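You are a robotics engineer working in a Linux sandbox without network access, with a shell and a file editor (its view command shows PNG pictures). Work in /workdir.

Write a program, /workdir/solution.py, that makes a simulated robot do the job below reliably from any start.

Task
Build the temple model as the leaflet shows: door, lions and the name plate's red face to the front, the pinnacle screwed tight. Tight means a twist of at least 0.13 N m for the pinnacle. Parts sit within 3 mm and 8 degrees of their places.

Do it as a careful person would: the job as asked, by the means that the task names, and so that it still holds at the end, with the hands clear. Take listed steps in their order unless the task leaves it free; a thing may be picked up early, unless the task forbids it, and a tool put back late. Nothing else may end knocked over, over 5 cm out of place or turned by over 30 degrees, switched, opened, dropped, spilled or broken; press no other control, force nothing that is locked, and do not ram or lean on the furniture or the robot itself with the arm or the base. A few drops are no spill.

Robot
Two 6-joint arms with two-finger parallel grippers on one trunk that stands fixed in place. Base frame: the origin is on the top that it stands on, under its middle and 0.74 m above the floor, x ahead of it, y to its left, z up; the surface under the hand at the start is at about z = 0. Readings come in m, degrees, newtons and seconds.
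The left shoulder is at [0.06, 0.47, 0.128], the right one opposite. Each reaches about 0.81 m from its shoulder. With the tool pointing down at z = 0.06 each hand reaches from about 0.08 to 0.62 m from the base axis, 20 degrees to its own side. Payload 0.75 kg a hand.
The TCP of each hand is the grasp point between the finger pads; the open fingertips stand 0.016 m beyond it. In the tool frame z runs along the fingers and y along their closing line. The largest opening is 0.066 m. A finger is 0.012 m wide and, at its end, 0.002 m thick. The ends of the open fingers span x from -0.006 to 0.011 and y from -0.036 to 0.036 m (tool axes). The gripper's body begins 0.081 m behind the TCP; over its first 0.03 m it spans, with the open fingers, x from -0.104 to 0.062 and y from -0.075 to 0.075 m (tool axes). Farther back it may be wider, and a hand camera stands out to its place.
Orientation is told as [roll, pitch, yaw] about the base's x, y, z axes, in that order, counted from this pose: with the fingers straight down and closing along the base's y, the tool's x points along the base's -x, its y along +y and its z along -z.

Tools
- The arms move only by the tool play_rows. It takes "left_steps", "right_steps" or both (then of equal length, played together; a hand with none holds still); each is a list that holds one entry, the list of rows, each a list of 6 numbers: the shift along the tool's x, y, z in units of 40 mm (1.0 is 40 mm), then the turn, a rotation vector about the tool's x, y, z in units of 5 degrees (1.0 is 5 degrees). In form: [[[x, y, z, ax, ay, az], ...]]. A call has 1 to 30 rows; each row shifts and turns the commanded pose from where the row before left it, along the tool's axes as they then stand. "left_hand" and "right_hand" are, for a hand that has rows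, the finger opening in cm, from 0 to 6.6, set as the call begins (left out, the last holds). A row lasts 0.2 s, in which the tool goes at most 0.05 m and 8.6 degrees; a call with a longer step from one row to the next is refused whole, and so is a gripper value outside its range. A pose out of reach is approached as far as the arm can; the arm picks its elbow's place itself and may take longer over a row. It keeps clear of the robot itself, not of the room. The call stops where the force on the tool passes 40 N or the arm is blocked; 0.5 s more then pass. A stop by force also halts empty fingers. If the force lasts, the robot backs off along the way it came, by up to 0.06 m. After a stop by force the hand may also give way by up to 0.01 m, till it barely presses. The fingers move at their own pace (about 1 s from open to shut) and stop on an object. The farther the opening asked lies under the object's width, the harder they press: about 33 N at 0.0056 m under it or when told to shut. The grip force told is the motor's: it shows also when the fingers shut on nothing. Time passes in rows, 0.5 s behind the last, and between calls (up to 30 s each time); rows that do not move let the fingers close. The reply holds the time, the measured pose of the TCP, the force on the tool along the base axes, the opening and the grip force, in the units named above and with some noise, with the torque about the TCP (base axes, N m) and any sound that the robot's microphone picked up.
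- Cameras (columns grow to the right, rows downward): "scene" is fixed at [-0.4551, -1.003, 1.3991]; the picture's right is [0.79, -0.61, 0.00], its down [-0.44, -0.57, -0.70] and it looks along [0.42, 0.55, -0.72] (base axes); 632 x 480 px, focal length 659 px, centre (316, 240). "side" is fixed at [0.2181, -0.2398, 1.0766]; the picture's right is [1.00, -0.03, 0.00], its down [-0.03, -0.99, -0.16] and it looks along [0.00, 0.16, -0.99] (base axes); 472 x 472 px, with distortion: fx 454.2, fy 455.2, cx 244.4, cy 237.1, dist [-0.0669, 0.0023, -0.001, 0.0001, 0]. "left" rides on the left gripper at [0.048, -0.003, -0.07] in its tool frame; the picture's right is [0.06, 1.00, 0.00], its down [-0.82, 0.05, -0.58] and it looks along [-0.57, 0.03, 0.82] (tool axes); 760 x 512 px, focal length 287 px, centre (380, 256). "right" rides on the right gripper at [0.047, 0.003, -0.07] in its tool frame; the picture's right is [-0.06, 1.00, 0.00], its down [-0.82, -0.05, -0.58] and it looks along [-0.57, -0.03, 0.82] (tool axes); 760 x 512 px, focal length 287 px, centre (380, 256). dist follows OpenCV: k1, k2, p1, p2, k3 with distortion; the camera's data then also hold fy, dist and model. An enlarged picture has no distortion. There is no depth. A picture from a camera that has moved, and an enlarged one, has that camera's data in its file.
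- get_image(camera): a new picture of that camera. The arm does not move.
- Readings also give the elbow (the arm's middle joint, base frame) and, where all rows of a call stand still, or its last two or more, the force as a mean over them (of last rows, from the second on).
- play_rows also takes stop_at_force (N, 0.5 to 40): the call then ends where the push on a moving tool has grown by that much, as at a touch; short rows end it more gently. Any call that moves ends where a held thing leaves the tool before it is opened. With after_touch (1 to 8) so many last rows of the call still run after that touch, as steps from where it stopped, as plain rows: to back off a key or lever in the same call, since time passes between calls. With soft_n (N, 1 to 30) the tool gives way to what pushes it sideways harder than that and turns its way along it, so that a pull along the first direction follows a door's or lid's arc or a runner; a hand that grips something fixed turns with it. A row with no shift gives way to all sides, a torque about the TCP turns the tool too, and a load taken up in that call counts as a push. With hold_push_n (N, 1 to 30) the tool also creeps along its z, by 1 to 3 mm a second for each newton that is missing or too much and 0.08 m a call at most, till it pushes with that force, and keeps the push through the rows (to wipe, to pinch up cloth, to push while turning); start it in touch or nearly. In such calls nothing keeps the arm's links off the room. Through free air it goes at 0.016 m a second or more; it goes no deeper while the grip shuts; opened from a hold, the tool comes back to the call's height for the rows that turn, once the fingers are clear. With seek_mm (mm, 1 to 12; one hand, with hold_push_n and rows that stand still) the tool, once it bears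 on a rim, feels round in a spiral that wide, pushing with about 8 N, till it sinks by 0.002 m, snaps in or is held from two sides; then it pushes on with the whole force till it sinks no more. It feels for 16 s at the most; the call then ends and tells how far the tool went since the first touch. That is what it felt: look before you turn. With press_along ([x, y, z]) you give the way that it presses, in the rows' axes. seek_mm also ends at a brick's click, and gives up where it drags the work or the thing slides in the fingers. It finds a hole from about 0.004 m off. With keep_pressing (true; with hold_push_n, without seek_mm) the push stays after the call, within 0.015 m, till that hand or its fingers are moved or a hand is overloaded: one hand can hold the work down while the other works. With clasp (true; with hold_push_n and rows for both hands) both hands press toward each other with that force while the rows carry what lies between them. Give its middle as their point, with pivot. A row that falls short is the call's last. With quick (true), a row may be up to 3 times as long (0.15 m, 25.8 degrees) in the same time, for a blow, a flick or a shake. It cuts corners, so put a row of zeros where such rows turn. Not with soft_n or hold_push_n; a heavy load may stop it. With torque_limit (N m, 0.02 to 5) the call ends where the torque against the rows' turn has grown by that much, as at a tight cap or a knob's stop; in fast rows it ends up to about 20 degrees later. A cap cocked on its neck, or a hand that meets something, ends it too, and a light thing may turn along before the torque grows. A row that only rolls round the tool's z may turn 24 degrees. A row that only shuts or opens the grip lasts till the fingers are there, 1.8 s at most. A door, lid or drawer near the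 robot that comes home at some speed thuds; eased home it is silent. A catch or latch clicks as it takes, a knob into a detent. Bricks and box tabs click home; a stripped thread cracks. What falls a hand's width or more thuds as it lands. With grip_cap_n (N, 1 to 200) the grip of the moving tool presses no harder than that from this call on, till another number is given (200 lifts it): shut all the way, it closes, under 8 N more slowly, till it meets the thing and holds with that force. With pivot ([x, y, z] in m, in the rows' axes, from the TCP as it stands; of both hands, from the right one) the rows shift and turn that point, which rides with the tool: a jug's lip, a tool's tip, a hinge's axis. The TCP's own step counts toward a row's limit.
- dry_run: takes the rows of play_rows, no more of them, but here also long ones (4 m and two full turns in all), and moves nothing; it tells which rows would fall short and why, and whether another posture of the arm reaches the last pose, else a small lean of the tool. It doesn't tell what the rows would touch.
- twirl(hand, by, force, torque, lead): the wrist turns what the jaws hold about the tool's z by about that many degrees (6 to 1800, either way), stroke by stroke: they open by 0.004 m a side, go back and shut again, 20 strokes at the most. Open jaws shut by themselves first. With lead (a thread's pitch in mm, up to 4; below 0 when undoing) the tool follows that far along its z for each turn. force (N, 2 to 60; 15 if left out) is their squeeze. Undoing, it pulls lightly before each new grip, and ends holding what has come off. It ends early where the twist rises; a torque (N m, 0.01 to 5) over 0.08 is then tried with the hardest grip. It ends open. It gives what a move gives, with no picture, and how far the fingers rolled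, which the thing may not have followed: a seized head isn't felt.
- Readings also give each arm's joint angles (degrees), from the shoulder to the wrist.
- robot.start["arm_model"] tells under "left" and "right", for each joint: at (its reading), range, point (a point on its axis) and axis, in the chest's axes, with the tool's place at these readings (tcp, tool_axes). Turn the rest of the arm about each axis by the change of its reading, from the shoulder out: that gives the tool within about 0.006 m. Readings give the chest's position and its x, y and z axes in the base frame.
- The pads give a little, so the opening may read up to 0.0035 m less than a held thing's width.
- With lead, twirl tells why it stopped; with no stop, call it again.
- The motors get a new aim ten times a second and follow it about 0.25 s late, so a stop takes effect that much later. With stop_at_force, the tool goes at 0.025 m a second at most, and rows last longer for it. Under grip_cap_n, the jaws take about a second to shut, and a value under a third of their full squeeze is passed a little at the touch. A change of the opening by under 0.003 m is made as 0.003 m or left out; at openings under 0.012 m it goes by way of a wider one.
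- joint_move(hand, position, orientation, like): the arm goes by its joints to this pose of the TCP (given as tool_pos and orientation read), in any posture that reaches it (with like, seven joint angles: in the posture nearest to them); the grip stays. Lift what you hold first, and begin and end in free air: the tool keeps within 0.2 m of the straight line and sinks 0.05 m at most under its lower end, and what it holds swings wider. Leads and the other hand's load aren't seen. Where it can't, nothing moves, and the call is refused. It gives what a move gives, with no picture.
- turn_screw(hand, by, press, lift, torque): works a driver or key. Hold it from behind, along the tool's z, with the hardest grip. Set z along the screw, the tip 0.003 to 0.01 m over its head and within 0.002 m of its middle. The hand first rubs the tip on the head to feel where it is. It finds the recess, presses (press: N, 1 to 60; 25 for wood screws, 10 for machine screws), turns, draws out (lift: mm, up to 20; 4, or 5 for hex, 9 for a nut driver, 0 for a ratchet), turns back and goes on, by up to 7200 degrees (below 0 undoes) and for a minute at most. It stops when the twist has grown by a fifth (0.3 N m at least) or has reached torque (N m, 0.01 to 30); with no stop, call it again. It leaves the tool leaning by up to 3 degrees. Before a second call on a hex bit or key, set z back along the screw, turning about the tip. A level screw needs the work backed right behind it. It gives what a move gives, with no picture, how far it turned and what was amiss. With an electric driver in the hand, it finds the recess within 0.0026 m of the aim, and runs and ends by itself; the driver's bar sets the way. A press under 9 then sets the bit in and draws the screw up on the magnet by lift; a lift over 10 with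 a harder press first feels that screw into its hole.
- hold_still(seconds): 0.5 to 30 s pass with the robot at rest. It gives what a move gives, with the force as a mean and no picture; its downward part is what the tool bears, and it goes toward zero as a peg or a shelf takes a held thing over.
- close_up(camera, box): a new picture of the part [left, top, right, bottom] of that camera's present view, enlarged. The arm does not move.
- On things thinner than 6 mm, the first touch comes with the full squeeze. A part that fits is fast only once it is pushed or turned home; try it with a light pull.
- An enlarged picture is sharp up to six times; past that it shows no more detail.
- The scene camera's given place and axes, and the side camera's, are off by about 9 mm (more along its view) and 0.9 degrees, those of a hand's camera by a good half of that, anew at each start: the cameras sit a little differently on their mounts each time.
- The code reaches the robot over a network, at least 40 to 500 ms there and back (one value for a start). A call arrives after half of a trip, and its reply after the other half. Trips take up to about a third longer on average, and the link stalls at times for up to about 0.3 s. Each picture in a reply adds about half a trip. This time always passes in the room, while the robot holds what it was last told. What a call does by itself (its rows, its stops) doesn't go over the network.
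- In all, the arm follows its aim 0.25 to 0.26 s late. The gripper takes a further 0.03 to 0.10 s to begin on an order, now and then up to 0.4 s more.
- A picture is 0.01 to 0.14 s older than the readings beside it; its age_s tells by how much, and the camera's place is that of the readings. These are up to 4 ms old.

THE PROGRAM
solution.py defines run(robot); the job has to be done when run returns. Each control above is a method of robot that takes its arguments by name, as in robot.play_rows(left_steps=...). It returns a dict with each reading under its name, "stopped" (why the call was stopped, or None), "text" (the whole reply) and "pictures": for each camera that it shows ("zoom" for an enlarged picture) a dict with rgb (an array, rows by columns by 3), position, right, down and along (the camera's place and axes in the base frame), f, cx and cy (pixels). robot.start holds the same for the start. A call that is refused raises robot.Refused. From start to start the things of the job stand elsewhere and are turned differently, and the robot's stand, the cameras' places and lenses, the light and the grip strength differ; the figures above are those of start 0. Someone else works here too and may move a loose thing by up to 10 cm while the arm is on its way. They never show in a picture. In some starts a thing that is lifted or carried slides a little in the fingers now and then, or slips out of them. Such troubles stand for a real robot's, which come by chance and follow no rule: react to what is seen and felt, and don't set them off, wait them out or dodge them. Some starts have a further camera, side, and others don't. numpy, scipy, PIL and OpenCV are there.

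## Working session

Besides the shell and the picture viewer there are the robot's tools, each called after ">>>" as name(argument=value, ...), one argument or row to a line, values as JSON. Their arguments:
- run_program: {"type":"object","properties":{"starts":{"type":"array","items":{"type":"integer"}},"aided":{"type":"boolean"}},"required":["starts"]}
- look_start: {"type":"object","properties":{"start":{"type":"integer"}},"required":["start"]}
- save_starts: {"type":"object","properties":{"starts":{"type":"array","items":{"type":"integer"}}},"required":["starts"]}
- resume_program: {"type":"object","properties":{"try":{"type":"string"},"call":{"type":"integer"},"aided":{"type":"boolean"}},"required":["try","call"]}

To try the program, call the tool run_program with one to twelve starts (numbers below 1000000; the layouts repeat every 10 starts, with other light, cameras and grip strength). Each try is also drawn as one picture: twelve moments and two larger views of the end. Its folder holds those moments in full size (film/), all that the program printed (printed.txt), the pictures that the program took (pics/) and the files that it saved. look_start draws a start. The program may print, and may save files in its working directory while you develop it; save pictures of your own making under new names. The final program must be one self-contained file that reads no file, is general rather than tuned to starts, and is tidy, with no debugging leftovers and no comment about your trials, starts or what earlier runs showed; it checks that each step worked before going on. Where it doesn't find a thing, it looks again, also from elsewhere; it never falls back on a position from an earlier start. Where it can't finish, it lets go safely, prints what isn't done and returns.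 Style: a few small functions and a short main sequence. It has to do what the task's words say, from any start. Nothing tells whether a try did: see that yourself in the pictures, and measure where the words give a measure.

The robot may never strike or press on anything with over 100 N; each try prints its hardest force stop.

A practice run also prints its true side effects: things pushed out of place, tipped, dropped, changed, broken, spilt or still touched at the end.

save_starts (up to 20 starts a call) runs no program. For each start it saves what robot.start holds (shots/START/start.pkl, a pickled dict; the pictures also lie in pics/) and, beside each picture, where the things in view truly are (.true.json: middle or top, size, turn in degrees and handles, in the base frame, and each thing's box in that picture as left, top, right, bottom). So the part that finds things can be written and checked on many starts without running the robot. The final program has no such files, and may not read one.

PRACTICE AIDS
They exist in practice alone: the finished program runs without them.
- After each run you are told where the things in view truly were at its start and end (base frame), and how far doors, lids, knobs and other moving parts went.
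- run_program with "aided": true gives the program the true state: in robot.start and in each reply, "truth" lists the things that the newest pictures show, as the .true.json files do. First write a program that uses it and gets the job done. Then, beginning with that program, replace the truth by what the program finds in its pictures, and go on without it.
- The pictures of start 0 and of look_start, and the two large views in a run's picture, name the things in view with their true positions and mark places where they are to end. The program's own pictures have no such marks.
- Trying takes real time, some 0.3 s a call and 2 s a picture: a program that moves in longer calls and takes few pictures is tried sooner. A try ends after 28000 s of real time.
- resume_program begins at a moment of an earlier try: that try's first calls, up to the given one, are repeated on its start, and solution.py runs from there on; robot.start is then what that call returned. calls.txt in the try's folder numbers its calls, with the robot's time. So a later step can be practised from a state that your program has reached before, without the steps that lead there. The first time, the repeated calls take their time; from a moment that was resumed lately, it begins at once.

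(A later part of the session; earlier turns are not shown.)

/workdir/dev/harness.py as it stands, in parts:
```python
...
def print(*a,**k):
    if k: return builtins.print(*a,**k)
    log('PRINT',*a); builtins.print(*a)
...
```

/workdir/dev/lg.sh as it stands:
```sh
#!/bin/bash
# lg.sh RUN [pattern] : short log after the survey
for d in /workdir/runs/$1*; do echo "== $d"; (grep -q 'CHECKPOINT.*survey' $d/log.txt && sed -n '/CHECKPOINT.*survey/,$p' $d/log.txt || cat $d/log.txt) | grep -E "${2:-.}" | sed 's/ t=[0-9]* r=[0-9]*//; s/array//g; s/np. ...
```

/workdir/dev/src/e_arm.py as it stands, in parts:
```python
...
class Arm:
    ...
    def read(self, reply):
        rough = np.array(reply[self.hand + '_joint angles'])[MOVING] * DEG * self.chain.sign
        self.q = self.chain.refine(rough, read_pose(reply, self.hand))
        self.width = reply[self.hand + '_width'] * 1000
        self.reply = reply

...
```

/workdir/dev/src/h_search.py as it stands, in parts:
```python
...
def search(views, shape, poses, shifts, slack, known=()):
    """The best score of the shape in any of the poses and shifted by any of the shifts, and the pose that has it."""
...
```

```bash
cd /workdir/dev; cat > mine_measure.py <<'E'
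import glob,re,sys,numpy as np
rows=[]
for f in sorted(glob.glob('/workdir/runs/0[23]*/log.txt')):
    L=open(f).read().split('\n'); surveyed=not any('CHECKPOINT' in l and 'survey' in l for l in L)
    for i,l in enumerate(L):
        if 'CHECKPOINT' in l and 'survey' in l: surveyed=True
        m=re.search(r'  measure (\S+) (None|\[.*\])',l)
        if not m or 'fit' in l or not surveyed: continue
        a=re.search(r'fit (\d+) measure \S+ \S+ m=([\d.]+)( s=[\d.-]+)? \[(.*)\]',L[i-2]); b=re.search(r'fit (\d+) measure \S+ \S+ m=([\d.]+)( s=([\d.-]+))? \[(.*)\]',L[i-1])
        if not b: continue
        if not(a and b[4] and int(a[1])+1==int(b[1])): rows.append((f[14:-8],int(b[1]),m[1],float(b[2]),None,None,np.array(b[5].split(),float),np.array(b[5].split(),float))); continue
        rows.append((f[14:-8],int(b[1]),m[1],float(a[2]),float(b[2]),float(b[4]),np.array(a[4].split(),float),None if m[2]=='None' else np.array(m[2][1:-1].split(),float)))
print(len(rows),sum(r[4] is not None for r in rows))
for r in rows:
    if r[4] is not None and r[7] is not None and np.linalg.norm((r[7]-r[6])[:3])>2.5 and (r[4]<r[3]+0.12 or abs(r[7][2])>4): print(r[0],r[1],r[2],r[3],r[4],r[5],r[6][:3].round(1),r[7].round(1))
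print('---- None')
for r in rows:
    if r[7] is None and r[3]>0.45: print(r[0],r[1],r[2],r[3],r[4],r[5],r[6][:3].round(1))
E
python mine_measure.py | cut -c1-150
```

```text
3434 816
020_start43 176 small_roof 0.66 0.84 0.72 [ 0.   0.5 -0.1] [ 0.6 -1.7  5.2 -2.6  3.6 -0.4]
020_start46 160 small_roof 0.62 0.65 0.68 [-0.6 -0.   0.4] [ 2.7 -0.1  2.3  0.4  0.3 -0. ]
020_start47 143 small_roof 0.6 0.49 0.66 [-0.2  0.1 -0.7] [-0.2  3.4  1.1  0.4 -2.9 -0. ]
020_start48 181 small_roof 0.5 0.5 0.62 [-0.9  0.9  0.8] [ 1.9  1.4  0.6  0.4 -1.6  2.2]
022_start47 139 name_plate 0.44 0.55 0.59 [-2.3  0.1  1.9] [ 2.6 -3.2 -2.5  2.2  1.3  0.4]
022_start47 149 name_plate 0.56 0.49 0.68 [-1.9 -0.1 -0.6] [ 8.3  2.3  1.2  0.3 -6.7  0.7]
025_start47 82 name_plate 0.63 0.74 1.17 [-0.1 -0.2  0.1] [ 3.3 -1.7  0.3 -0.2 -0.2 -0.1]
028_start60 65 base 0.56 0.64 0.6 [-0.1 -0.5 -0.2] [-0.1  2.8 -0.1 -0.  -0.  -0.1]
028_start64 254 small_roof 0.55 0.55 0.85 [ 0.8 -0.9 -0.9] [-1.4  3.1  8.  -2.3  0.2  0. ]
028_start64 277 pinnacle 0.24 0.65 0.97 [ 0.6 -0.1  0.8] [-2.9  0.9  5.   4.1  0.7  2.4]
029_start75 50 name_plate 0.59 0.7 0.93 [-0.2  0.1  0.1] [-0.5  2.7  0.6  1.2 -2.4 -1.7]
030_start85 162 small_roof 0.64 0.55 0.74 [-0.1  0.2 -0.1] [-0.   3.3 -1.   0.6  0.3 -0.3]
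030_start85 178 small_roof 0.62 0.64 0.66 [ 0.  -0.1  0. ] [-0.  -4.3  0.5  0.1 -0.7  0.2]
030_start86 92 base 0.53 0.63 0.57 [0.4 0.2 0.5] [ 0.7  1.3  3.1  0.6 -3.1  0.1]
030_start86 176 small_roof 0.61 0.54 0.58 [0.5 0.9 0.1] [ 0.6 -3.1 -1.4 -0.2 -4.  -1.5]
030_start89 172 small_roof 0.63 0.7 0.6 [ 0.4  1.5 -2.1] [ 0.5  0.9  1.9 -1.5 -1.1  0.8]
033_start123 158 small_roof 0.64 0.6 0.62 [-0.1  0.2 -0.3] [-0.1 -3.1 -0.5 -0.2 -0.   0. ]
033_start123 174 small_roof 0.58 0.7 0.65 [ 0.4 -0.3 -0.1] [ 3.1  1.1  7.2  0.9  0.2 -0. ]
033_start125 89 base 0.53 0.51 0.62 [-1.  -0.5  0.5] [ 2.1 -0.4  0.3 -0.1  0.2  0. ]
033_start125 96 name_plate 0.59 0.66 0.91 [-0.   0.1 -0.2] [ 1.4  0.7  1.7  1.5 -3.  -0.1]
033_start127 159 small_roof 0.55 0.53 0.73 [ 0.5  0.2 -0.3] [ 7.7  5.7  1.  -0.  -0.5 -0.3]
035_start145 155 small_roof 0.59 0.52 0.86 [-0.  -0.3 -0.7] [-0.1  3.2 -0.6  0.4 -0.1  0.1]
035_start145 199 small_roof 0.54 0.5 0.67 [-0.3 -0.5 -0.6] [-0.2 -5.2 -0.  -0.2  0.5  0.3]
035_start147 160 small_roof 0.64 0.62 0.74 [-0.2 -0.3 -0.7] [ 4.5  3.   8.2 -1.4 -0.8 -0.2]
035_start147 167 small_roof 0.38 0.65 0.73 [-0.2 -0.6  0.9] [ 3.7  2.6 -4.1 -0.7  0.8  0.5]
035_start149 153 small_roof 0.6 0.57 0.71 [-0.1 -0.2 -0.5] [-0.2  2.9 -0.6  0.2 -0.8  0.1]
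---- None
020_start41 109 base 0.5 0.55 0.54 [-0.1  0.2 -0.1]
020_start42 92 base 0.5 0.53 0.51 [ 0.5 -0.  -0.2]
020_start48 60 base 0.64 0.64 0.42 [-0.3 -0.8  0. ]
020_start48 104 base 0.59 0.59 0.48 [ 0.1 -0.1 -0.1]
027_start52 100 base 0.59 0.52 0.5 [ 0.2  0.6 -0.4]
028_start61 78 base 0.55 0.58 0.48 [ 0.3 -0.2  0.6]
028_start61 99 base 0.51 0.5 0.59 [-0.2  0.2  0.2]
028_start61 263 small_roof 0.57 0.45 0.59 [ 0.2  0.2 -0.1]
028_start64 63 base 0.62 0.56 0.51 [-0.3 -0.4  0.4]
030_start82 86 base 0.6 0.62 0.32 [1.  0.2 1.3]
030_start82 90 base 0.5 0.58 0.38 [0.7 0.4 0.4]
030_start82 93 base 0.51 0.56 0.52 [ 1.1 -0.2 -0.6]
030_start85 79 base 0.57 0.6 0.49 [ 0.1  0.2 -0.4]
033_start122 102 base 0.59 0.59 0.51 [0.5 0.4 0.4]
033_start125 193 small_roof 0.58 0.47 0.6 [-0.2 -0.1 -0.6]
033_start127 95 base 0.5 0.5 0.57 [ 0.5  0.1 -0.2]
035_start147 91 base 0.51 0.51 0.53 [ 0.2 -0.1  0.1]
035_start149 80 base 0.54 0.57 0.51 [ 0.5 -0.3  0.6]
035_start150 179 small_roof 0.54 0.54 0.56 [ 0.3  1.  -0. ]
```

```bash
cd /workdir/dev; ./lg.sh 035 "MOVED" 130 | head -70
```

```text
== /workdir/runs/035_start140
[264] MOVED plate [467.85 91.91 5. ] -7.210511677970497
== /workdir/runs/035_start141
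== /workdir/runs/035_start142
== /workdir/runs/035_start143
== /workdir/runs/035_start145
[265] MOVED base [325.12 -48.4 -0. ] 0.6990353295516039
[265] MOVED stair [295.62 -49.23 11.19] 1.1212477774511063
[265] MOVED lion [259.99 -10.4 11.31] 0.5853301303807028
[265] MOVED lion [260.88 -88.44 11.33] 0.8509687993613481
[265] MOVED stupa [259.72 33.57 11.52] 90.77127446625205
[276] MOVED base [322.64 -48.12 0.01] 0.6274262223053951
[276] MOVED stair [293.05 -49.21 11.19] 1.0470824744782359
[276] MOVED lion [257.47 -10.34 11.31] 0.5111648274078323
[276] MOVED lion [258.26 -88.38 11.33] 0.7768034963884775
[276] MOVED stupa [257.26 33.64 11.52] 90.69710916327918
[615] MOVED small roof [360.55 -43.84 195.08] -89.307833093319
[711] MOVED small roof [360.46 -47.9 194.4 ] -88.97183905492268
== /workdir/runs/035_start147
[183] MOVED base [332.1 -54.6 -0.01] -0.08713546987888962
[183] MOVED stair [302.48 -54.99 11.25] -0.17288054772724165
[183] MOVED lion [267.82 -15.18 11.23] 0.004578419051095592
[191] MOVED base [332.05 -51.71 -0. ] -0.05748057430885095
[191] MOVED stair [302.37 -52.11 11.25] -0.10830255611721362
[191] MOVED lion [267.67 -12.35 11.23] 0.06915641066112366
[558] MOVED small roof [373.4 -49.24 194.53] 179.9765708445274
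[573] MOVED small roof [377.89 -46.47 195.7 ] -179.81548299303842
== /workdir/runs/035_start149
[600] MOVED small roof [360.75 -44.41 194.74] -179.81786381614054
== /workdir/runs/035_start150
```

```bash
cd /workdir/dev; f(){ grep -E "^\[($2) " ../runs/$1/log.txt | sed 's/ t=[0-9]* r=[0-9]*//; s/array//g; s/np.float64//g; s/  */ /g' | cut -c1-170; echo; }; f 035_start145 "25[5-9]|26[0-9]|27[0-9]|28[0-5]"; f 035_start147 "17[5-9]|18[0-9]|19[0-9]"
```

```text
[258] settle True 2 [-0.15 -0.27 1.2 -0.11 0.06 -0.14]
[259] grip 0 -> 20.9 32.6
[260] fit 68 look_at_load stupa right m=0.55 s=0.86 [ 0.28 0.14 0.03 0.09 0.3 -0.18]
[260] fit 69 look_at_load stupa right m=0.62 [-0.59 -0.82 1.26 -0.51 0.93 -0.07]
[260] LOAD stupa [ 0.2 0.13 0.27 0.24 0.27 -0.07]
[263] go right 2 [ 259. -129. 63.]
[264] fit 70 look_at_load stupa right m=0.68 s=0.97 [-0.02 -0.34 0.74 0.17 0.01 -0.04]
[264] fit 71 look_at_load stupa right m=0.66 [ 0.07 -1.38 1.14 -1.09 0.09 -0.01]
[264] LOAD stupa [-0.02 -0.34 0.74 0.17 0.01 -0.04]
[265] fit 72 measure base right m=0.62 [ 0.02 -1.09 0.81 0.04 -0.01 0.08]
[265] fit 73 measure base right m=0.50 s=0.60 [-0.01 -1.12 0.93 -0.03 0.04 0.09]
[265] measure base [ 2.49 -1.12 0.93 -0.03 0.04 0.09]
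[265] MOVED base [325.12 -48.4 -0. ] 0.6990353295516039
[265] MOVED stair [295.62 -49.23 11.19] 1.1212477774511063
[265] MOVED lion [259.99 -10.4 11.31] 0.5853301303807028
[265] MOVED lion [260.88 -88.44 11.33] 0.8509687993613481
[265] MOVED stupa [259.72 33.57 11.52] 90.77127446625205
[272] settle True 6 [-0.14 0.01 -0.53 -0.11 -0.16 0.1 ]
[273] enter [0.47 0.55 0.95] F [-0.9, -2.7, 18.5]
[275] fit 74 look_at_load stupa right m=0.69 s=0.98 [-0.04 -0.04 0.3 0.13 -0.02 -0.02]
[275] fit 75 look_at_load stupa right m=0.68 [ 0.04 -1.1 0.78 -1.08 0.03 0.01]
[275] LOAD stupa [-0.04 -0.04 0.3 0.13 -0.02 -0.02]
[276] fit 76 measure base right m=0.50 [ 0.03 -0.07 0.79 -0.07 0. -0.03]
[276] fit 77 measure base right m=0.60 s=0.62 [-2.43 0.04 0.49 0.11 -0.24 -0.07]
[276] measure base [-2.43 0.04 0.49 0.11 -0.24 -0.07]
[276] MOVED base [322.64 -48.12 0.01] 0.6274262223053951
[276] MOVED stair [293.05 -49.21 11.19] 1.0470824744782359
[276] MOVED lion [257.47 -10.34 11.31] 0.5111648274078323
[276] MOVED lion [258.26 -88.38 11.33] 0.7768034963884775
[276] MOVED stupa [257.26 33.64 11.52] 90.69710916327918
[279] settle True 2 [-0.4 0.05 -0.17 -0.22 0.05 -0.02]
[280] enter [-0.38 -0.65 -4.6 ] F [0.4, 0.6, 10.5]
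[281] down [-0.23 -0.54 1.27 0.25 0.04 0.37] [-3.0, -5.2, 19.6]
[283] grip 31.9 -> 31.9 0.3
[285] fit 78 measure stupa right m=0.68 [0.07 0.15 1.61 0.77 0.04 0.53]
[285] measure stupa [0.07 0.15 1.61 0.77 0.04 0.53]
[285] is_at True [ 0.09 -0.19 1.61] [-0.77 -0.03] 
[285] SEAT stupa True [('littl', [0.264, -0.133, 0.037], -179.0, 0), ('littl', [0.264, 0.033, 0.037], 180.0, 0)]

[176] settle True 1 [ 0.16 -0.42 0.62 -0.22 -0.02 0.13]
[177] grip 0 -> 21.3 27.1
[178] fit 56 look_at_load lion left m=0.62 s=0.97 [ 0.25 -0.24 -0.02 -0.13 -0.04 -0.02]
[178] fit 57 look_at_load lion left m=0.54 [-0.02 0.02 0.63 -0.16 0.15 0.01]
[178] LOAD lion [ 0.25 -0.24 -0.02 -0.13 -0.04 -0.02]
[181] go left 2 [267. -93. 70.]
[182] fit 58 look_at_load lion left m=0.65 s=0.90 [-0. -0.2 -0.28 -0.71 0.07 0. ]
[182] fit 59 look_at_load lion left m=0.43 [-0.08 0.48 0.35 0.44 -0.04 0.06]
[182] LOAD lion [-0. -0.2 -0.28 -0.71 0.07 0. ]
[183] fit 60 measure base left m=0.62 [ 0.01 0.31 0.21 -0.01 0.06 -0.08]
[183] fit 61 measure base left m=0.51 s=0.67 [-0.02 0.35 0.34 0.24 -0.02 -0.04]
[183] measure base [-0.02 -2.15 0.34 0.24 -0.02 -0.04]
[183] MOVED base [332.1 -54.6 -0.01] -0.08713546987888962
[183] MOVED stair [302.48 -54.99 11.25] -0.17288054772724165
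[183] MOVED lion [267.82 -15.18 11.23] 0.004578419051095592
[187] settle True 3 [ 0.16 -0.44 2.13 0.2 -0.17 -0.1 ]
[188] enter [-0.22 -0.25 0.31] F [1.4, -1.6, 11.9]
[190] fit 62 look_at_load lion left m=0.71 s=0.89 [-0.03 -0.04 -0.01 -0.29 0.05 -0.05]
[190] fit 63 look_at_load lion left m=0.49 [-0.35 1.04 1.35 1.19 0.5 0.37]
[190] LOAD lion [-0.03 -0.04 -0.01 -0.29 0.05 -0.05]
[191] fit 64 measure base left m=0.47 [-0.14 0.41 -0.25 0.36 0.26 -0.02]
[191] fit 65 measure base left m=0.60 s=0.57 [-0.12 0.41 -0. 0.01 0.03 0.06]
[191] measure base [-0.12 2.91 -0. 0.01 0.03 0.06]
[191] MOVED base [332.05 -51.71 -0. ] -0.05748057430885095
[191] MOVED stair [302.37 -52.11 11.25] -0.10830255611721362
[191] MOVED lion [267.67 -12.35 11.23] 0.06915641066112366
[195] settle True 3 [ 0.09 -0.04 0.71 -0.02 0.17 0.18]
[196] enter [-1.3 -0.79 -5.49] F [3.9, -10.3, 8.4]
[197] down [-0.54 -1.3 0.36 -0.37 0.22 -0.04] [7.9, -20.9, 2.3]
[199] grip 32.3 -> 32.099999999999994 0.0
```

```bash
cd /workdir/dev; grep -B6 -A12 "fit 277 " ../runs/028_start64/log.txt | sed 's/ t=[0-9]* r=[0-9]*//; s/array//g; s/np.float64//g; s/  */ /g' | cut -c1-190; cat >> mine_measure.py <<'E'
print('=== dz')
import collections
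D=collections.defaultdict(list)
for r in rows:
    if r[7] is not None: D[r[2]].append(r[7][2])
for k,v in D.items(): v=np.array(v); print(k,len(v),np.percentile(v,[0,1,50,99,100]).round(1),(v>4).sum())
E
python mine_measure.py | sed -n '/=== dz/,$p'
```

```text
[939] fit 275 look_at_load pinnacle right m=0.61 [ 0.02 -0. 0.52 -0. -1.6 0.01]
[939] LOAD pinnacle [-0. 0.03 0.39 -0.01 -0.68 0.04]
[942] grip 32.5 -> 32.4 0.0
[943] PLAN pinnacle [ 172. -217. 17.] ('right', 'lean', 48, 42, 'rock', 0, ([-11., 0., 12.]), ([ 155., -222., 4.]), True)
[945] go right 2 [ 97. -218. 78.]
[946] fit 276 measure pinnacle right m=0.24 [ 0.56 -0.09 0.85 -0. 0.3 -0.11]
[946] fit 277 measure pinnacle right m=0.65 s=0.97 [-10.14 -0.3 5.02 4.07 0.72 2.37]
[946] measure pinnacle [-2.94 0.9 5.02 4.07 0.72 2.37]
[946] MOVED pinnacle [ 169.25 -216.14 16.9 ] -178.59539556475733
[949] grip 0 -> 21.8 29.9
[950] fit 278 look_at_load pinnacle right m=0.58 s=0.83 [-3.01 -0.62 0.46 -0.05 1.65 -0.64]
[950] fit 279 look_at_load pinnacle right m=0.57 [-0.75 -0.03 0.04 -0.02 0.35 0.06]
[950] SLID pinnacle [-3.01 -0.62 0.45 -0.05 1.65 -0.64]
[953] go right 2 [ 150. -223. 39.]
[954] fit 280 look_at_load pinnacle right m=0.73 s=0.88 [-0.84 -0.1 1.24 -0.25 1.05 0.08]
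[954] fit 281 look_at_load pinnacle right m=0.50 [ 0.14 -0.08 0.81 0.06 -0.34 -0.03]
[954] LOAD pinnacle [-0.84 -0.11 1.24 -0.25 1.05 0.09]
[957] grip 32.5 -> 32.4 0.0
[958] PLAN pinnacle [ 156. -219. 0.] ('right', 'lean', 5, 5, 'rock', 0, ([ 1., 0., 18.]), ([ 367., -149., 230.]), True)
=== dz
stair 117 [-2.1 -1.8 -0.1  1.2  2.3] 0
base 775 [-1.4 -0.8  0.   1.2  3.1] 0
lion 240 [-2.  -1.8  0.1  1.5  1.8] 0
stupa 263 [-1.1 -0.2  1.3  2.4  2.7] 0
name_plate 180 [-3.2 -2.5 -0.2  2.1  2.9] 0
ground_storey 165 [-0.9 -0.5  0.2  1.   1. ] 0
large_roof 209 [-0.8 -0.8  0.4  1.3  1.4] 0
middle_storey 166 [-1.3 -1.2  0.3  1.4  1.4] 0
middle_roof 217 [-1.4 -1.2  1.1  3.   3.2] 0
top_storey 149 [-1.1 -1.   0.   1.6  2.1] 0
small_roof 491 [-4.1 -1.4 -0.2  4.1  8.2] 5
lotus_ring 99 [-1.5 -1.3  0.   1.1  1.4] 0
pinnacle 288 [-3.2 -2.6  0.4  1.7  5. ] 1
```

```bash
cd /workdir/dev; python - <<'E'
import glob,re,numpy as np
for f in sorted(glob.glob('/workdir/runs/035*/log.txt')):
    L=[l for l in open(f) if 'STEP' in l and 'tilt=' in l]
    if not L: continue
    t=np.array([float(re.search(r'tilt=(\S+)',l)[1]) for l in L]); g=np.array([re.search(r'gap \[(.*)\]',l)[1].split() for l in L],float)
    at=np.array([re.search(r'at=\[(.*?)\]',l)[1].split() for l in L],float); w=np.array([float(re.search(r' w=(\S+)',l)[1]) for l in L])
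    print(f[14:-8],len(L),'tilt max',t.max(),'>=3:',(t>=3).sum(),'gap',np.abs(g).max(0),'at range',np.ptp(at,axis=0),'w',w.min(),w[w<30].max())
E
./lg.sh 035 "FORCED" 130 | awk '{print $2,$3,$4,$5}' | sort | uniq -c | sort -rn | head -5; ./lg.sh 035 " wind " 250 | grep -E "==|True" | cut -c1-200 | head -40
```

```text
035_start140 184 tilt max 1.0 >=3: 0 gap [1.5 1.3 3.3] at range [3. 3. 4.] w 21.3 22.8
035_start141 212 tilt max 1.0 >=3: 0 gap [1.5 2.1 2.3] at range [4. 3. 4.] w 21.3 22.9
035_start142 182 tilt max 1.0 >=3: 0 gap [1.2 1.6 3.1] at range [3. 3. 4.] w 21.4 22.6
035_start143 184 tilt max 1.0 >=3: 0 gap [1.4 1.7 4.2] at range [2. 2. 4.] w 21.1 22.8
035_start145 211 tilt max 1.0 >=3: 0 gap [1.8 1.9 4.1] at range [3. 5. 5.] w 21.1 23.0
035_start149 189 tilt max 2.0 >=3: 0 gap [2.2 2.  5. ] at range [3. 5. 4.] w 21.6 22.9
035_start150 188 tilt max 1.0 >=3: 0 gap [1.6 1.4 3. ] at range [2. 3. 5.] w 21.2 22.6
      9 FORCED lion True [
      8 FORCED top storey True
      8 FORCED small roof True
      8 FORCED middle storey True
      8 FORCED middle roof True
== /workdir/runs/035_start140
[782] wind ((38.616920520798345), True) 0 [0.03 0.01 0.02 0.01 0.05 0.02 0.06 0.12 0.26 0.23] [-0.84 0.6 -0.48] [('small', [0.316, -0.05, 0.208], 164.0, 0), ('pinna', [0.315, -0.05, 0.248], -89.0, 0)]
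[835] wind ((45.28605205910658), True) 0 [ 0. -0.01 -0.01 -0.02 0.08 0.17 0.22 0.2 0.2 0.23 0.16 0.05 0.28 0.29] [-0.07 0.62 -0.27] [('small', [0.315, -0.05, 0.207], 163.0, 0), ('pinna', [0.315, -0.05
[887] wind ((41.0), True) 0 [ 0. -0.01 -0.02 -0.02 0.01 0.02 -0.01 0.2 0.19 0.25 0.27] [-0.28 0.14 -0.46] [('small', [0.315, -0.051, 0.207], 163.0, 0), ('pinna', [0.315, -0.051, 0.248], -91.0, 0)]
[941] wind ((-1.5888836189410434), True) 0 [0. 0.03 0.05 0.07 0.15 0.19 0.28 0.31] [-0.24 0.34 -1.59] [('small', [0.315, -0.051, 0.208], 163.0, 0), ('pinna', [0.315, -0.051, 0.248], -93.0, 0)]
== /workdir/runs/035_start141
[938] wind ((56.89280645602989), True) 0 [ 0.06 0.05 -0.02 0.04 0.03 0.07 0.09 0.05 0.03 0.15 0.2 0.18 0.28 0.31] [-0.29 0.47 -1.05] [('small', [0.365, -0.149, 0.208], 72.0, 0), ('pinna', [0.365, -0.1
[995] wind ((58.76822921272636), True) 0 [ 0. 0.02 0.02 -0.01 0.02 0.07 0.22 0.17 0.18 0.11 0.03 0.25 0.3 0.27] [-0.7 0.41 -0.6 ] [('small', [0.364, -0.15, 0.208], 73.0, 0), ('pinna', [0.365, -0.15, 0
[1056] wind ((60.036116270234444), True) 0 [0. 0.01 0.04 0. 0.06 0.03 0.05 0.12 0.15 0.14 0.21 0.22 0.31 0.31] [-0.69 0.59 -1.22] [('small', [0.365, -0.15, 0.207], 73.0, 0), ('pinna', [0.365, -0.15, 0
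[1113] wind ((73.90868633508987), True) 0 [0. 0.04 0.05 0.05 0.08 0.13 0.2 0.2 0.24 0.24 0.26 0.23 0.21 0.19 0.17 0.07 0.11 0.28 0.29] [-1.47 1.4 -0.16] [('small', [0.365, -0.15, 0.207], 74.0, 0), ('p
== /workdir/runs/035_start142
[842] wind ((43.35828898552904), True) 0 [0.02 0.02 0.07 0.06 0.06 0.09 0.06 0.14 0.21 0.24 0.26 0.34] [ 0.04 0.86 -0.11] [('small', [0.364, -0.151, 0.207], -106.0, 0), ('pinna', [0.364, -0.15, 0.248]
[900] wind ((45.60251523694461), True) 0 [0. 0.01 0.07 0.03 0.1 0.18 0.25 0.26 0.25 0.2 0.12 0.06 0.33 0.43] [-0.67 0.48 -0.31] [('small', [0.365, -0.151, 0.207], -108.0, 0), ('pinna', [0.365, -0.15, 
[953] wind ((44.36533784182308), True) 0 [0. 0.02 0.04 0.03 0.06 0.05 0.08 0.17 0.24 0.26 0.29 0.33] [-0.27 0.37 -0.58] [('small', [0.365, -0.151, 0.207], -108.0, 0), ('pinna', [0.365, -0.15, 0.248], 
[1005] wind ((-6.848441316687271), True) 0 [ 0. -0.03 0.07 0.06 0.21 0.28 0.31] [0.3 0.27 0.05] [('small', [0.365, -0.15, 0.207], -107.0, 0), ('pinna', [0.365, -0.15, 0.248], 170.0, 0)]
== /workdir/runs/035_start143
[966] wind ((43.74161021856892), True) 0 [0.02 0.02 0.01 0.02 0.02 0.02 0.02 0.04 0.11 0.14 0.13 0.24 0.27 0.31] [-0.46 -0.47 -0.77] [('small', [0.365, -0.15, 0.207], 162.0, 0), ('pinna', [0.365, -0.1
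[1015] wind ((3.3780960188079074), True) 0 [0. 0.04 0.01 0.04 0.11 0.22 0.27 0.27] [ 0.15 0.45 -0.53] [('small', [0.365, -0.15, 0.207], 162.0, 0), ('pinna', [0.365, -0.15, 0.248], -5.0, 0)]
[1073] wind ((39.84918073803849), True) 0 [ 0. -0.03 0.04 0.05 0.1 0.03 0.13 0.17 0.19 0.23 0.26 0.28 0.33] [-0.87 0.34 -1.09] [('small', [0.365, -0.15, 0.208], 158.0, 0), ('pinna', [0.365, -0.15, 0.2
[1125] wind ((10.925823852924902), True) 0 [ 0. -0. 0.06 0.05 0.13 0.21 0.23 0.27 0.33 0.33] [-0.59 -0.08 -0.33] [('small', [0.364, -0.15, 0.208], 158.0, 1), ('pinna', [0.364, -0.15, 0.248], -24.0, 1)
== /workdir/runs/035_start145
[1150] wind ((37.55491929829694), True) 13 [0.23 0.26 0.14 0.12 0.14 0.19 0.19 0.17 0.17 0.17 0.21 0.22 0.25 0.28 0.22 0.25 0.29 0.28] [-0.15 0.41 0.15] [('small', [0.366, -0.05, 0.207], 157.0, 0), ('
[1210] wind ((-14.883211836681916), True) 13 [0. 0.11 0.2 0.37 0.29] [-0.89 -0.15 -0.29] [('small', [0.365, -0.05, 0.208], 157.0, 1), ('pinna', [0.364, -0.05, 0.248], -21.0, 1)]
[1263] wind ((2.6780580278651307), True) 13 [0. 0.08 0.17 0.1 0.26 0.42 0.49] [-0.17 0.57 -0.15] [('small', [0.365, -0.05, 0.208], 156.0, 1), ('pinna', [0.364, -0.05, 0.248], -8.0, 1)]
[1306] wind ((-1.6356197871729723), True) 13 [0. 0.06 0.07 0.32 0.47] [0.14 0.54 0.22] [('small', [0.365, -0.05, 0.208], 156.0, 1), ('pinna', [0.365, -0.05, 0.248], -7.0, 1)]
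== /workdir/runs/035_start147
== /workdir/runs/035_start149
[911] wind ((30.111254861698786), True) 13 [-0. 0.02 0.01 0.01 0.03 0.03 0.01 0.07 0.04 0.12 0.16 0.22 0.32 0.29] [1.26 0.31 0.11] [('small', [0.365, -0.05, 0.208], 73.0, 0), ('pinna', [0.365, -0.049,
[972] wind ((-13.023499751443943), True) 13 [0.2 0.15 0.13 0.06 0.09 0.18 0.3 0.31] [-0.35 -0.61 0.86] [('small', [0.365, -0.049, 0.208], 73.0, 1), ('pinna', [0.365, -0.049, 0.248], -131.0, 1)]
[1028] wind ((33.70009063115109), True) 13 [0. 0.05 0.05 0.06 0.14 0.21 0.21 0.24 0.31 0.29] [ 0.31 0.1 -0.52] [('small', [0.365, -0.05, 0.207], 73.0, 0), ('pinna', [0.365, -0.05, 0.248], -131.0, 0)]
[1081] wind ((-10.0), True) 13 [0. 0.04 0.25 0.29 0.33] [ 0.2 0.08 -0.11] [('small', [0.365, -0.05, 0.207], 73.0, 0), ('pinna', [0.365, -0.049, 0.248], -133.0, 0)]
== /workdir/runs/035_start150
[796] wind ((33.77483105854533), True) 0 [0.06 0.03 0.05 0.08 0.06 0.05 0.09 0.13 0.16 0.18 0.2 0.28 0.3 ] [-0.6 0.7 -0.07] [('small', [0.315, -0.052, 0.207], -110.0, 0), ('pinna', [0.315, -0.052, 0.2
[846] wind ((2.1476251340582806), True) 0 [0. 0.07 0.09 0.12 0.08 0.21 0.23 0.3 0.32] [ 0.2 -0.33 -0.37] [('small', [0.315, -0.052, 0.208], -110.0, 1), ('pinna', [0.315, -0.052, 0.248], -85.0, 1)]
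[907] wind ((42.248371230821704), True) 0 [0. 0.06 0.05 0.07 0.1 0.1 0.06 0.18 0.21 0.25 0.25 0.3 0.37] [-0.96 -0.15 0.67] [('small', [0.314, -0.052, 0.208], -111.0, 1), ('pinna', [0.314, -0.052, 0.24
[959] wind ((-10.088496931715252), True) 0 [0. 0.06 0.07 0.14 0.21 0.19 0.28 0.32] [0.16 0.49 0.26] [('small', [0.315, -0.052, 0.207], -110.0, 0), ('pinna', [0.315, -0.052, 0.248], -84.0, 0)]
```

```bash
cd /workdir/dev; python - <<'E'
import glob,re,numpy as np
for f in sorted(glob.glob('/workdir/runs/035*/log.txt')):
    L=open(f).read().split('\n'); cur=[]; print(f[14:-8])
    for l in L:
        if 'STEP wind' in l and 'rel=' in l: cur.append((re.search(r'rel=(\S+)',l)[1],re.search(r'tw=(\S+)',l)[1].replace('0.','.')))
        if ' wind (' in l:
            if 'True' in l[:80]: print('  ',' '.join(f'{a}:{b}' for a,b in cur[-13:]))
E
```

```text
035_start140
   297:.01 312:.04 326:-.00 340:.03 353:.01 7:.02 21:.01 34:.05 47:.02 54:.06 64:.12 71:.26 74:.23
   31:-.01 42:-.01 47:-.02 56:.08 66:.17 70:.22 73:.20 75:.20 75:.23 75:.16 74:.05 75:.28 78:.29
   74:.05 75:.28 78:.29 5:-.01 13:-.02 23:-.02 36:.01 48:.02 56:-.01 66:.20 69:.19 72:.25 76:.27
   48:.02 56:-.01 66:.20 69:.19 72:.25 76:.27 39:.03 47:.05 56:.07 65:.15 70:.19 74:.28 77:.31
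035_start141
   91:.05 104:-.02 118:.04 132:.03 146:.07 159:.09 169:.05 171:.03 178:.15 182:.20 186:.18 190:.28 193:.31
   135:.02 148:.02 162:-.01 170:.02 180:.07 186:.22 187:.17 187:.18 187:.11 187:.03 188:.25 191:.30 194:.27
   113:.01 118:.04 129:.00 141:.06 149:.03 162:.05 174:.12 178:.15 180:.14 185:.21 188:.22 192:.31 195:.31
   190:.20 194:.20 196:.24 200:.24 203:.26 204:.23 203:.21 204:.19 204:.17 204:.07 204:.11 204:.28 204:.29
035_start142
   321:.04 335:.02 350:.02 3:.07 16:.06 31:.06 45:.09 56:.06 68:.14 72:.21 76:.24 80:.26 83:.34
   37:.01 49:.07 57:.03 66:.10 72:.18 77:.25 80:.26 83:.25 83:.20 82:.12 83:.06 86:.33 89:.43
   86:.33 89:.43 11:.02 22:.04 35:.03 49:.06 57:.05 66:.08 75:.17 78:.24 81:.26 85:.29 88:.33
   57:.05 66:.08 75:.17 78:.24 81:.26 85:.29 88:.33 54:-.03 60:.07 67:.06 77:.21 80:.28 84:.31
035_start143
   320:.02 334:.01 348:.02 2:.02 16:.02 30:.02 44:.04 58:.11 65:.14 71:.13 75:.24 79:.27 83:.31
   58:.11 65:.14 71:.13 75:.24 79:.27 83:.31 41:.04 49:.01 58:.04 67:.11 73:.22 77:.27 79:.27
   79:.27 13:-.03 20:.04 32:.05 46:.10 55:.03 63:.13 68:.17 71:.19 74:.23 79:.26 82:.28 87:.33
   74:.23 79:.26 82:.28 87:.33 51:-.00 59:.06 68:.05 77:.13 83:.21 86:.23 90:.27 94:.33 98:.33
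035_start145
   337:.19 342:.19 346:.17 351:.17 356:.17 1:.21 5:.22 11:.25 15:.28 20:.22 25:.25 29:.29 34:.28
   356:.17 1:.21 5:.22 11:.25 15:.28 20:.22 25:.25 29:.29 34:.28 4:.11 4:.20 4:.37 4:.29
   25:.25 29:.29 34:.28 4:.11 4:.20 4:.37 4:.29 350:.08 350:.17 351:.10 351:.26 350:.42 350:.49
   4:.20 4:.37 4:.29 350:.08 350:.17 351:.10 351:.26 350:.42 350:.49 349:.06 350:.07 350:.32 350:.47
035_start147
035_start149
   184:.02 197:.01 211:.01 225:.03 236:.03 247:.01 260:.07 273:.04 279:.12 285:.16 288:.22 291:.32 294:.29
   236:.02 246:.00 256:.03 268:.05 278:.11 284:.20 283:.15 284:.13 284:.06 283:.09 288:.18 291:.30 295:.31
   283:.09 288:.18 291:.30 295:.31 253:.05 262:.05 271:.06 280:.14 283:.21 288:.21 291:.24 294:.31 295:.29
   253:.05 262:.05 271:.06 280:.14 283:.21 288:.21 291:.24 294:.31 295:.29 292:.04 291:.25 293:.29 297:.33
035_start150
   319:.06 333:.03 346:.05 0:.08 12:.06 26:.05 39:.09 49:.13 55:.16 59:.18 62:.20 66:.28 69:.30
   55:.16 59:.18 62:.20 66:.28 69:.30 29:.07 36:.09 45:.12 55:.08 57:.21 61:.23 65:.30 70:.32
   70:.32 6:.06 17:.05 27:.07 37:.10 46:.10 51:.06 58:.18 61:.21 65:.25 68:.25 71:.30 75:.37
   58:.18 61:.21 65:.25 68:.25 71:.30 75:.37 42:.06 49:.07 55:.14 57:.21 61:.19 66:.28 69:.32
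```

```bash
cd /workdir/dev; grep -E "STEP|AGAIN| wind " ../runs/035_start145/log.txt | python -c "
import sys,re
out=[]
for l in sys.stdin:
    if 'STEP' in l and 'rel=' in l: out.append(re.search(r'STEP (.)',l)[1]+re.search(r'rel=(\S+)',l)[1]+':'+re.search(r'tw=(\S+)',l)[1].replace('0.','.')+'/'+re.search(r'top=(\S+)',l)[1]+'/'+re.search(r'at=\[.*? (\S+)\]',l)[1][1:3])
    else: print(' '.join(out), 'AGAIN' if 'AGAIN' in l else ''); out=[]
"; sed -n '/step 12 /,/STEP/p' ../runs/035_start145/log.txt | grep -vE " fit | go | is_at|hunt|SEAT|measure" | sed 's/ t=[0-9]* r=[0-9]*//; s/array//g; s/np.float64//g; s/  */ /g' | cut -c1-200
```

```text
w235:-.01/-2/52 w247:.01/-4/52 w259:.04/-6/52 w271:.04/-8/52 w283:.05/-10/52 w297:.09/-10/52 w306:.13/-11/52 w313:.06/-11/52 
w326:.00/-10/52 w340:.03/-10/52 w354:.03/-10/52 w8:.02/-10/52 w22:.08/-10/51 w34:.03/-10/51 w48:.10/-10/51 w58:.10/-10/51 
w67:.05/-10/51 w80:.04/-10/51 w93:.01/-10/51 w94:.03/-10/51 w107:.05/-10/51 w121:.05/-10/51 w135:.07/-10/51 w148:.09/-10/51 
w152:.03/-9/51 w156:.02/-10/51 w170:.05/-10/51 w184:.02/-10/51 w198:.06/-10/51 w212:.05/-10/51 w226:.06/-10/51 w240:.05/-10/51 
w253:.03/-10/51 w266:.06/-11/51 w280:.08/-11/51 w292:.06/-11/51 w306:.05/-11/51 w318:.07/-11/51 w330:.06/-11/51 w338:.04/-11/51 
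w352:.07/-11/51 w5:.08/-11/51 w16:.06/-12/51 w30:.04/-12/51 w44:.11/-12/50 w53:.05/-12/50 w68:.08/-11/50 w80:.11/-11/50 
w88:.03/-10/50 w102:.04/-11/51 w116:.02/-11/50 w130:.04/-11/50 w144:.03/-11/50 w158:.08/-11/50 w170:.11/-11/50 w180:.10/-11/50 
w189:.04/-11/50 w203:.03/-11/50 w217:.05/-11/50 w231:.03/-11/50 w245:.05/-11/50 w259:.09/-11/50 w270:.09/-11/50 w281:.06/-11/50 
w294:.07/-11/50 w307:.04/-11/50 w321:.06/-11/50 w334:.04/-11/50 w348:.05/-11/50 w2:.05/-11/50 w15:.04/-11/49 
w27:.04/-11/50 w41:.06/-11/49 w55:.05/-11/49 w69:.07/-11/49 w82:.06/-11/49 w95:-.00/-11/49 w109:.09/-11/49 
w119:.07/-11/49 w134:.06/-11/49 w148:.03/-11/49 w162:.04/-11/49 w176:.06/-11/49 w189:.05/-11/49 w204:.04/-11/49 w217:.05/-11/49 
w239:.06/-11/49 w253:.08/-11/49 w265:.07/-11/49 w278:.09/-11/49 w288:.07/-11/49 w301:.07/-11/49 w314:.08/-12/49 w325:.12/-12/49 
w329:.03/-10/49 w332:.03/-11/49 w346:.03/-11/49 w359:.04/-11/49 w14:.04/-11/49 w28:.04/-11/49 w42:.07/-11/49 w55:.06/-11/48 
w68:.02/-11/48 w81:.07/-11/48 w88:.08/-11/48 w99:.05/-12/49 w113:.09/-12/49 w124:.10/-12/49 w134:.13/-12/48 w141:.07/-12/48 
w144:.03/-10/48 w157:.03/-10/48 w171:.04/-11/48 w185:.03/-11/48 w199:.06/-11/48 w211:.04/-12/48 w225:.13/-12/48 
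w229:.13/-13/48 w235:.17/-14/48 w240:.12/-14/48 w248:.17/-14/48 w253:.16/-14/48 w258:.20/-14/48 w262:.20/-15/48 w267:.17/-15/48 w272:.16/-15/48 w278:.15/-14/48 w282:.19/-15/48 w285:.30/-16/48 w293:.18/-14/48 w298:.16/-14/48 w303:.18/-14/48 w308:.20/-14/48 w313:.23/-14/48 w317:.26/-15/48 
w317:.14/-13/48 w323:.12/-14/48 w331:.14/-14/48 w337:.19/-14/48 w342:.19/-14/48 w346:.17/-15/48 w351:.17/-15/48 w356:.17/-15/48 w1:.21/-15/48 w5:.22/-15/48 w11:.25/-15/48 w15:.28/-15/48 w20:.22/-15/48 w25:.25/-15/48 w29:.29/-16/48 w34:.28/-16/48 
u35:-.10/8/48 u35:-.08/10/48 u34:.01/7/47 AGAIN
l34:.00/7/48 l34:-.04/7/48 l34:.02/7/48 l34:-.34/16/48 l34:-.29/16/48 l34:-.04/11/48 l29:-.19/15/47 l17:-.25/15/48 l4:-.19/14/48 l4:.02/8/48 l4:-.00/8/48 w4:.11/-6/48 w4:.20/-14/48 w4:.37/-17/48 w4:.29/-17/48 
u5:-.10/8/48 u4:-.09/9/48 u4:.04/7/48 AGAIN
l4:-.03/7/48 l4:.02/7/48 l4:.04/7/48 l4:-.15/14/48 l4:-.16/13/48 l4:-.51/18/48 l351:-.40/17/48 l350:-.39/17/48 l350:-.17/14/48 l350:-.16/13/48 l351:-.61/19/48 l350:.03/6/48 l350:.00/6/48 w350:.08/-8/48 w350:.17/-14/48 w351:.10/-12/48 w351:.26/-15/48 w350:.42/-17/48 w350:.49/-18/48 
u350:-.06/3/48 u350:-.08/9/48 u350:.04/6/48 AGAIN
l350:-.01/6/48 l350:.01/6/48 l350:.01/6/48 l350:-.41/16/48 l350:-.24/15/48 l350:-.11/13/48 l350:-.42/17/48 l349:-.41/17/48 l350:-.02/6/48 l350:.00/6/48 w349:.06/-8/48 w350:.07/-13/48 w350:.32/-16/48 w350:.47/-17/48 
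[733] CHECKPOINT 733 step 12 lotus ring
[733] PLAN pinnacle [ 145. -371. 0.] right lean 35 (35, ([359., -47., 230.])) rock 0 [0. 0. 9.] True
[743] grip 0 -> 22.3 32.7
[744] LOAD pinnacle [ 0.32 0.25 -0.01 0.24 -0.3 -0.01]
[749] SLID pinnacle [ -0.09 1.54 -23.55 0.28 -0.17 -0. ]
[749] PRINT the pinnacle has slid in the fingers
[750] grip 33 -> 32.9 0.0
[751] grip 33 -> 33.099999999999994 0.2
[847] INSPECT 212 pinnacle True m=0.70 [360. -47.4 251.7] -93 1 truth [('pinna', [0.366, -0.05, 0.252], 137.0, 0)]
[847] LOOKED_FOR pinnacle [360. -47. 235.] found [360. -48. 232.] -93 1 truth [('pinna', [0.366, -0.05, 0.252], 137.0, 0)]
[856] REVIEWED 9
[856] CHECKPOINT 856 recovered
[856] CHECKPOINT 856 step 13 pinnacle
[857] grip 46 -> 46.300000000000004 0.1
[866] grip 0 -> 22.8 32.8
[867] STEP wind a=-48 tw=-0.01 w=22.8 rel=235 top=-2 tilt=0 at=[365. -52. 252.] gap [-0.8 -0.3 0.1]
```

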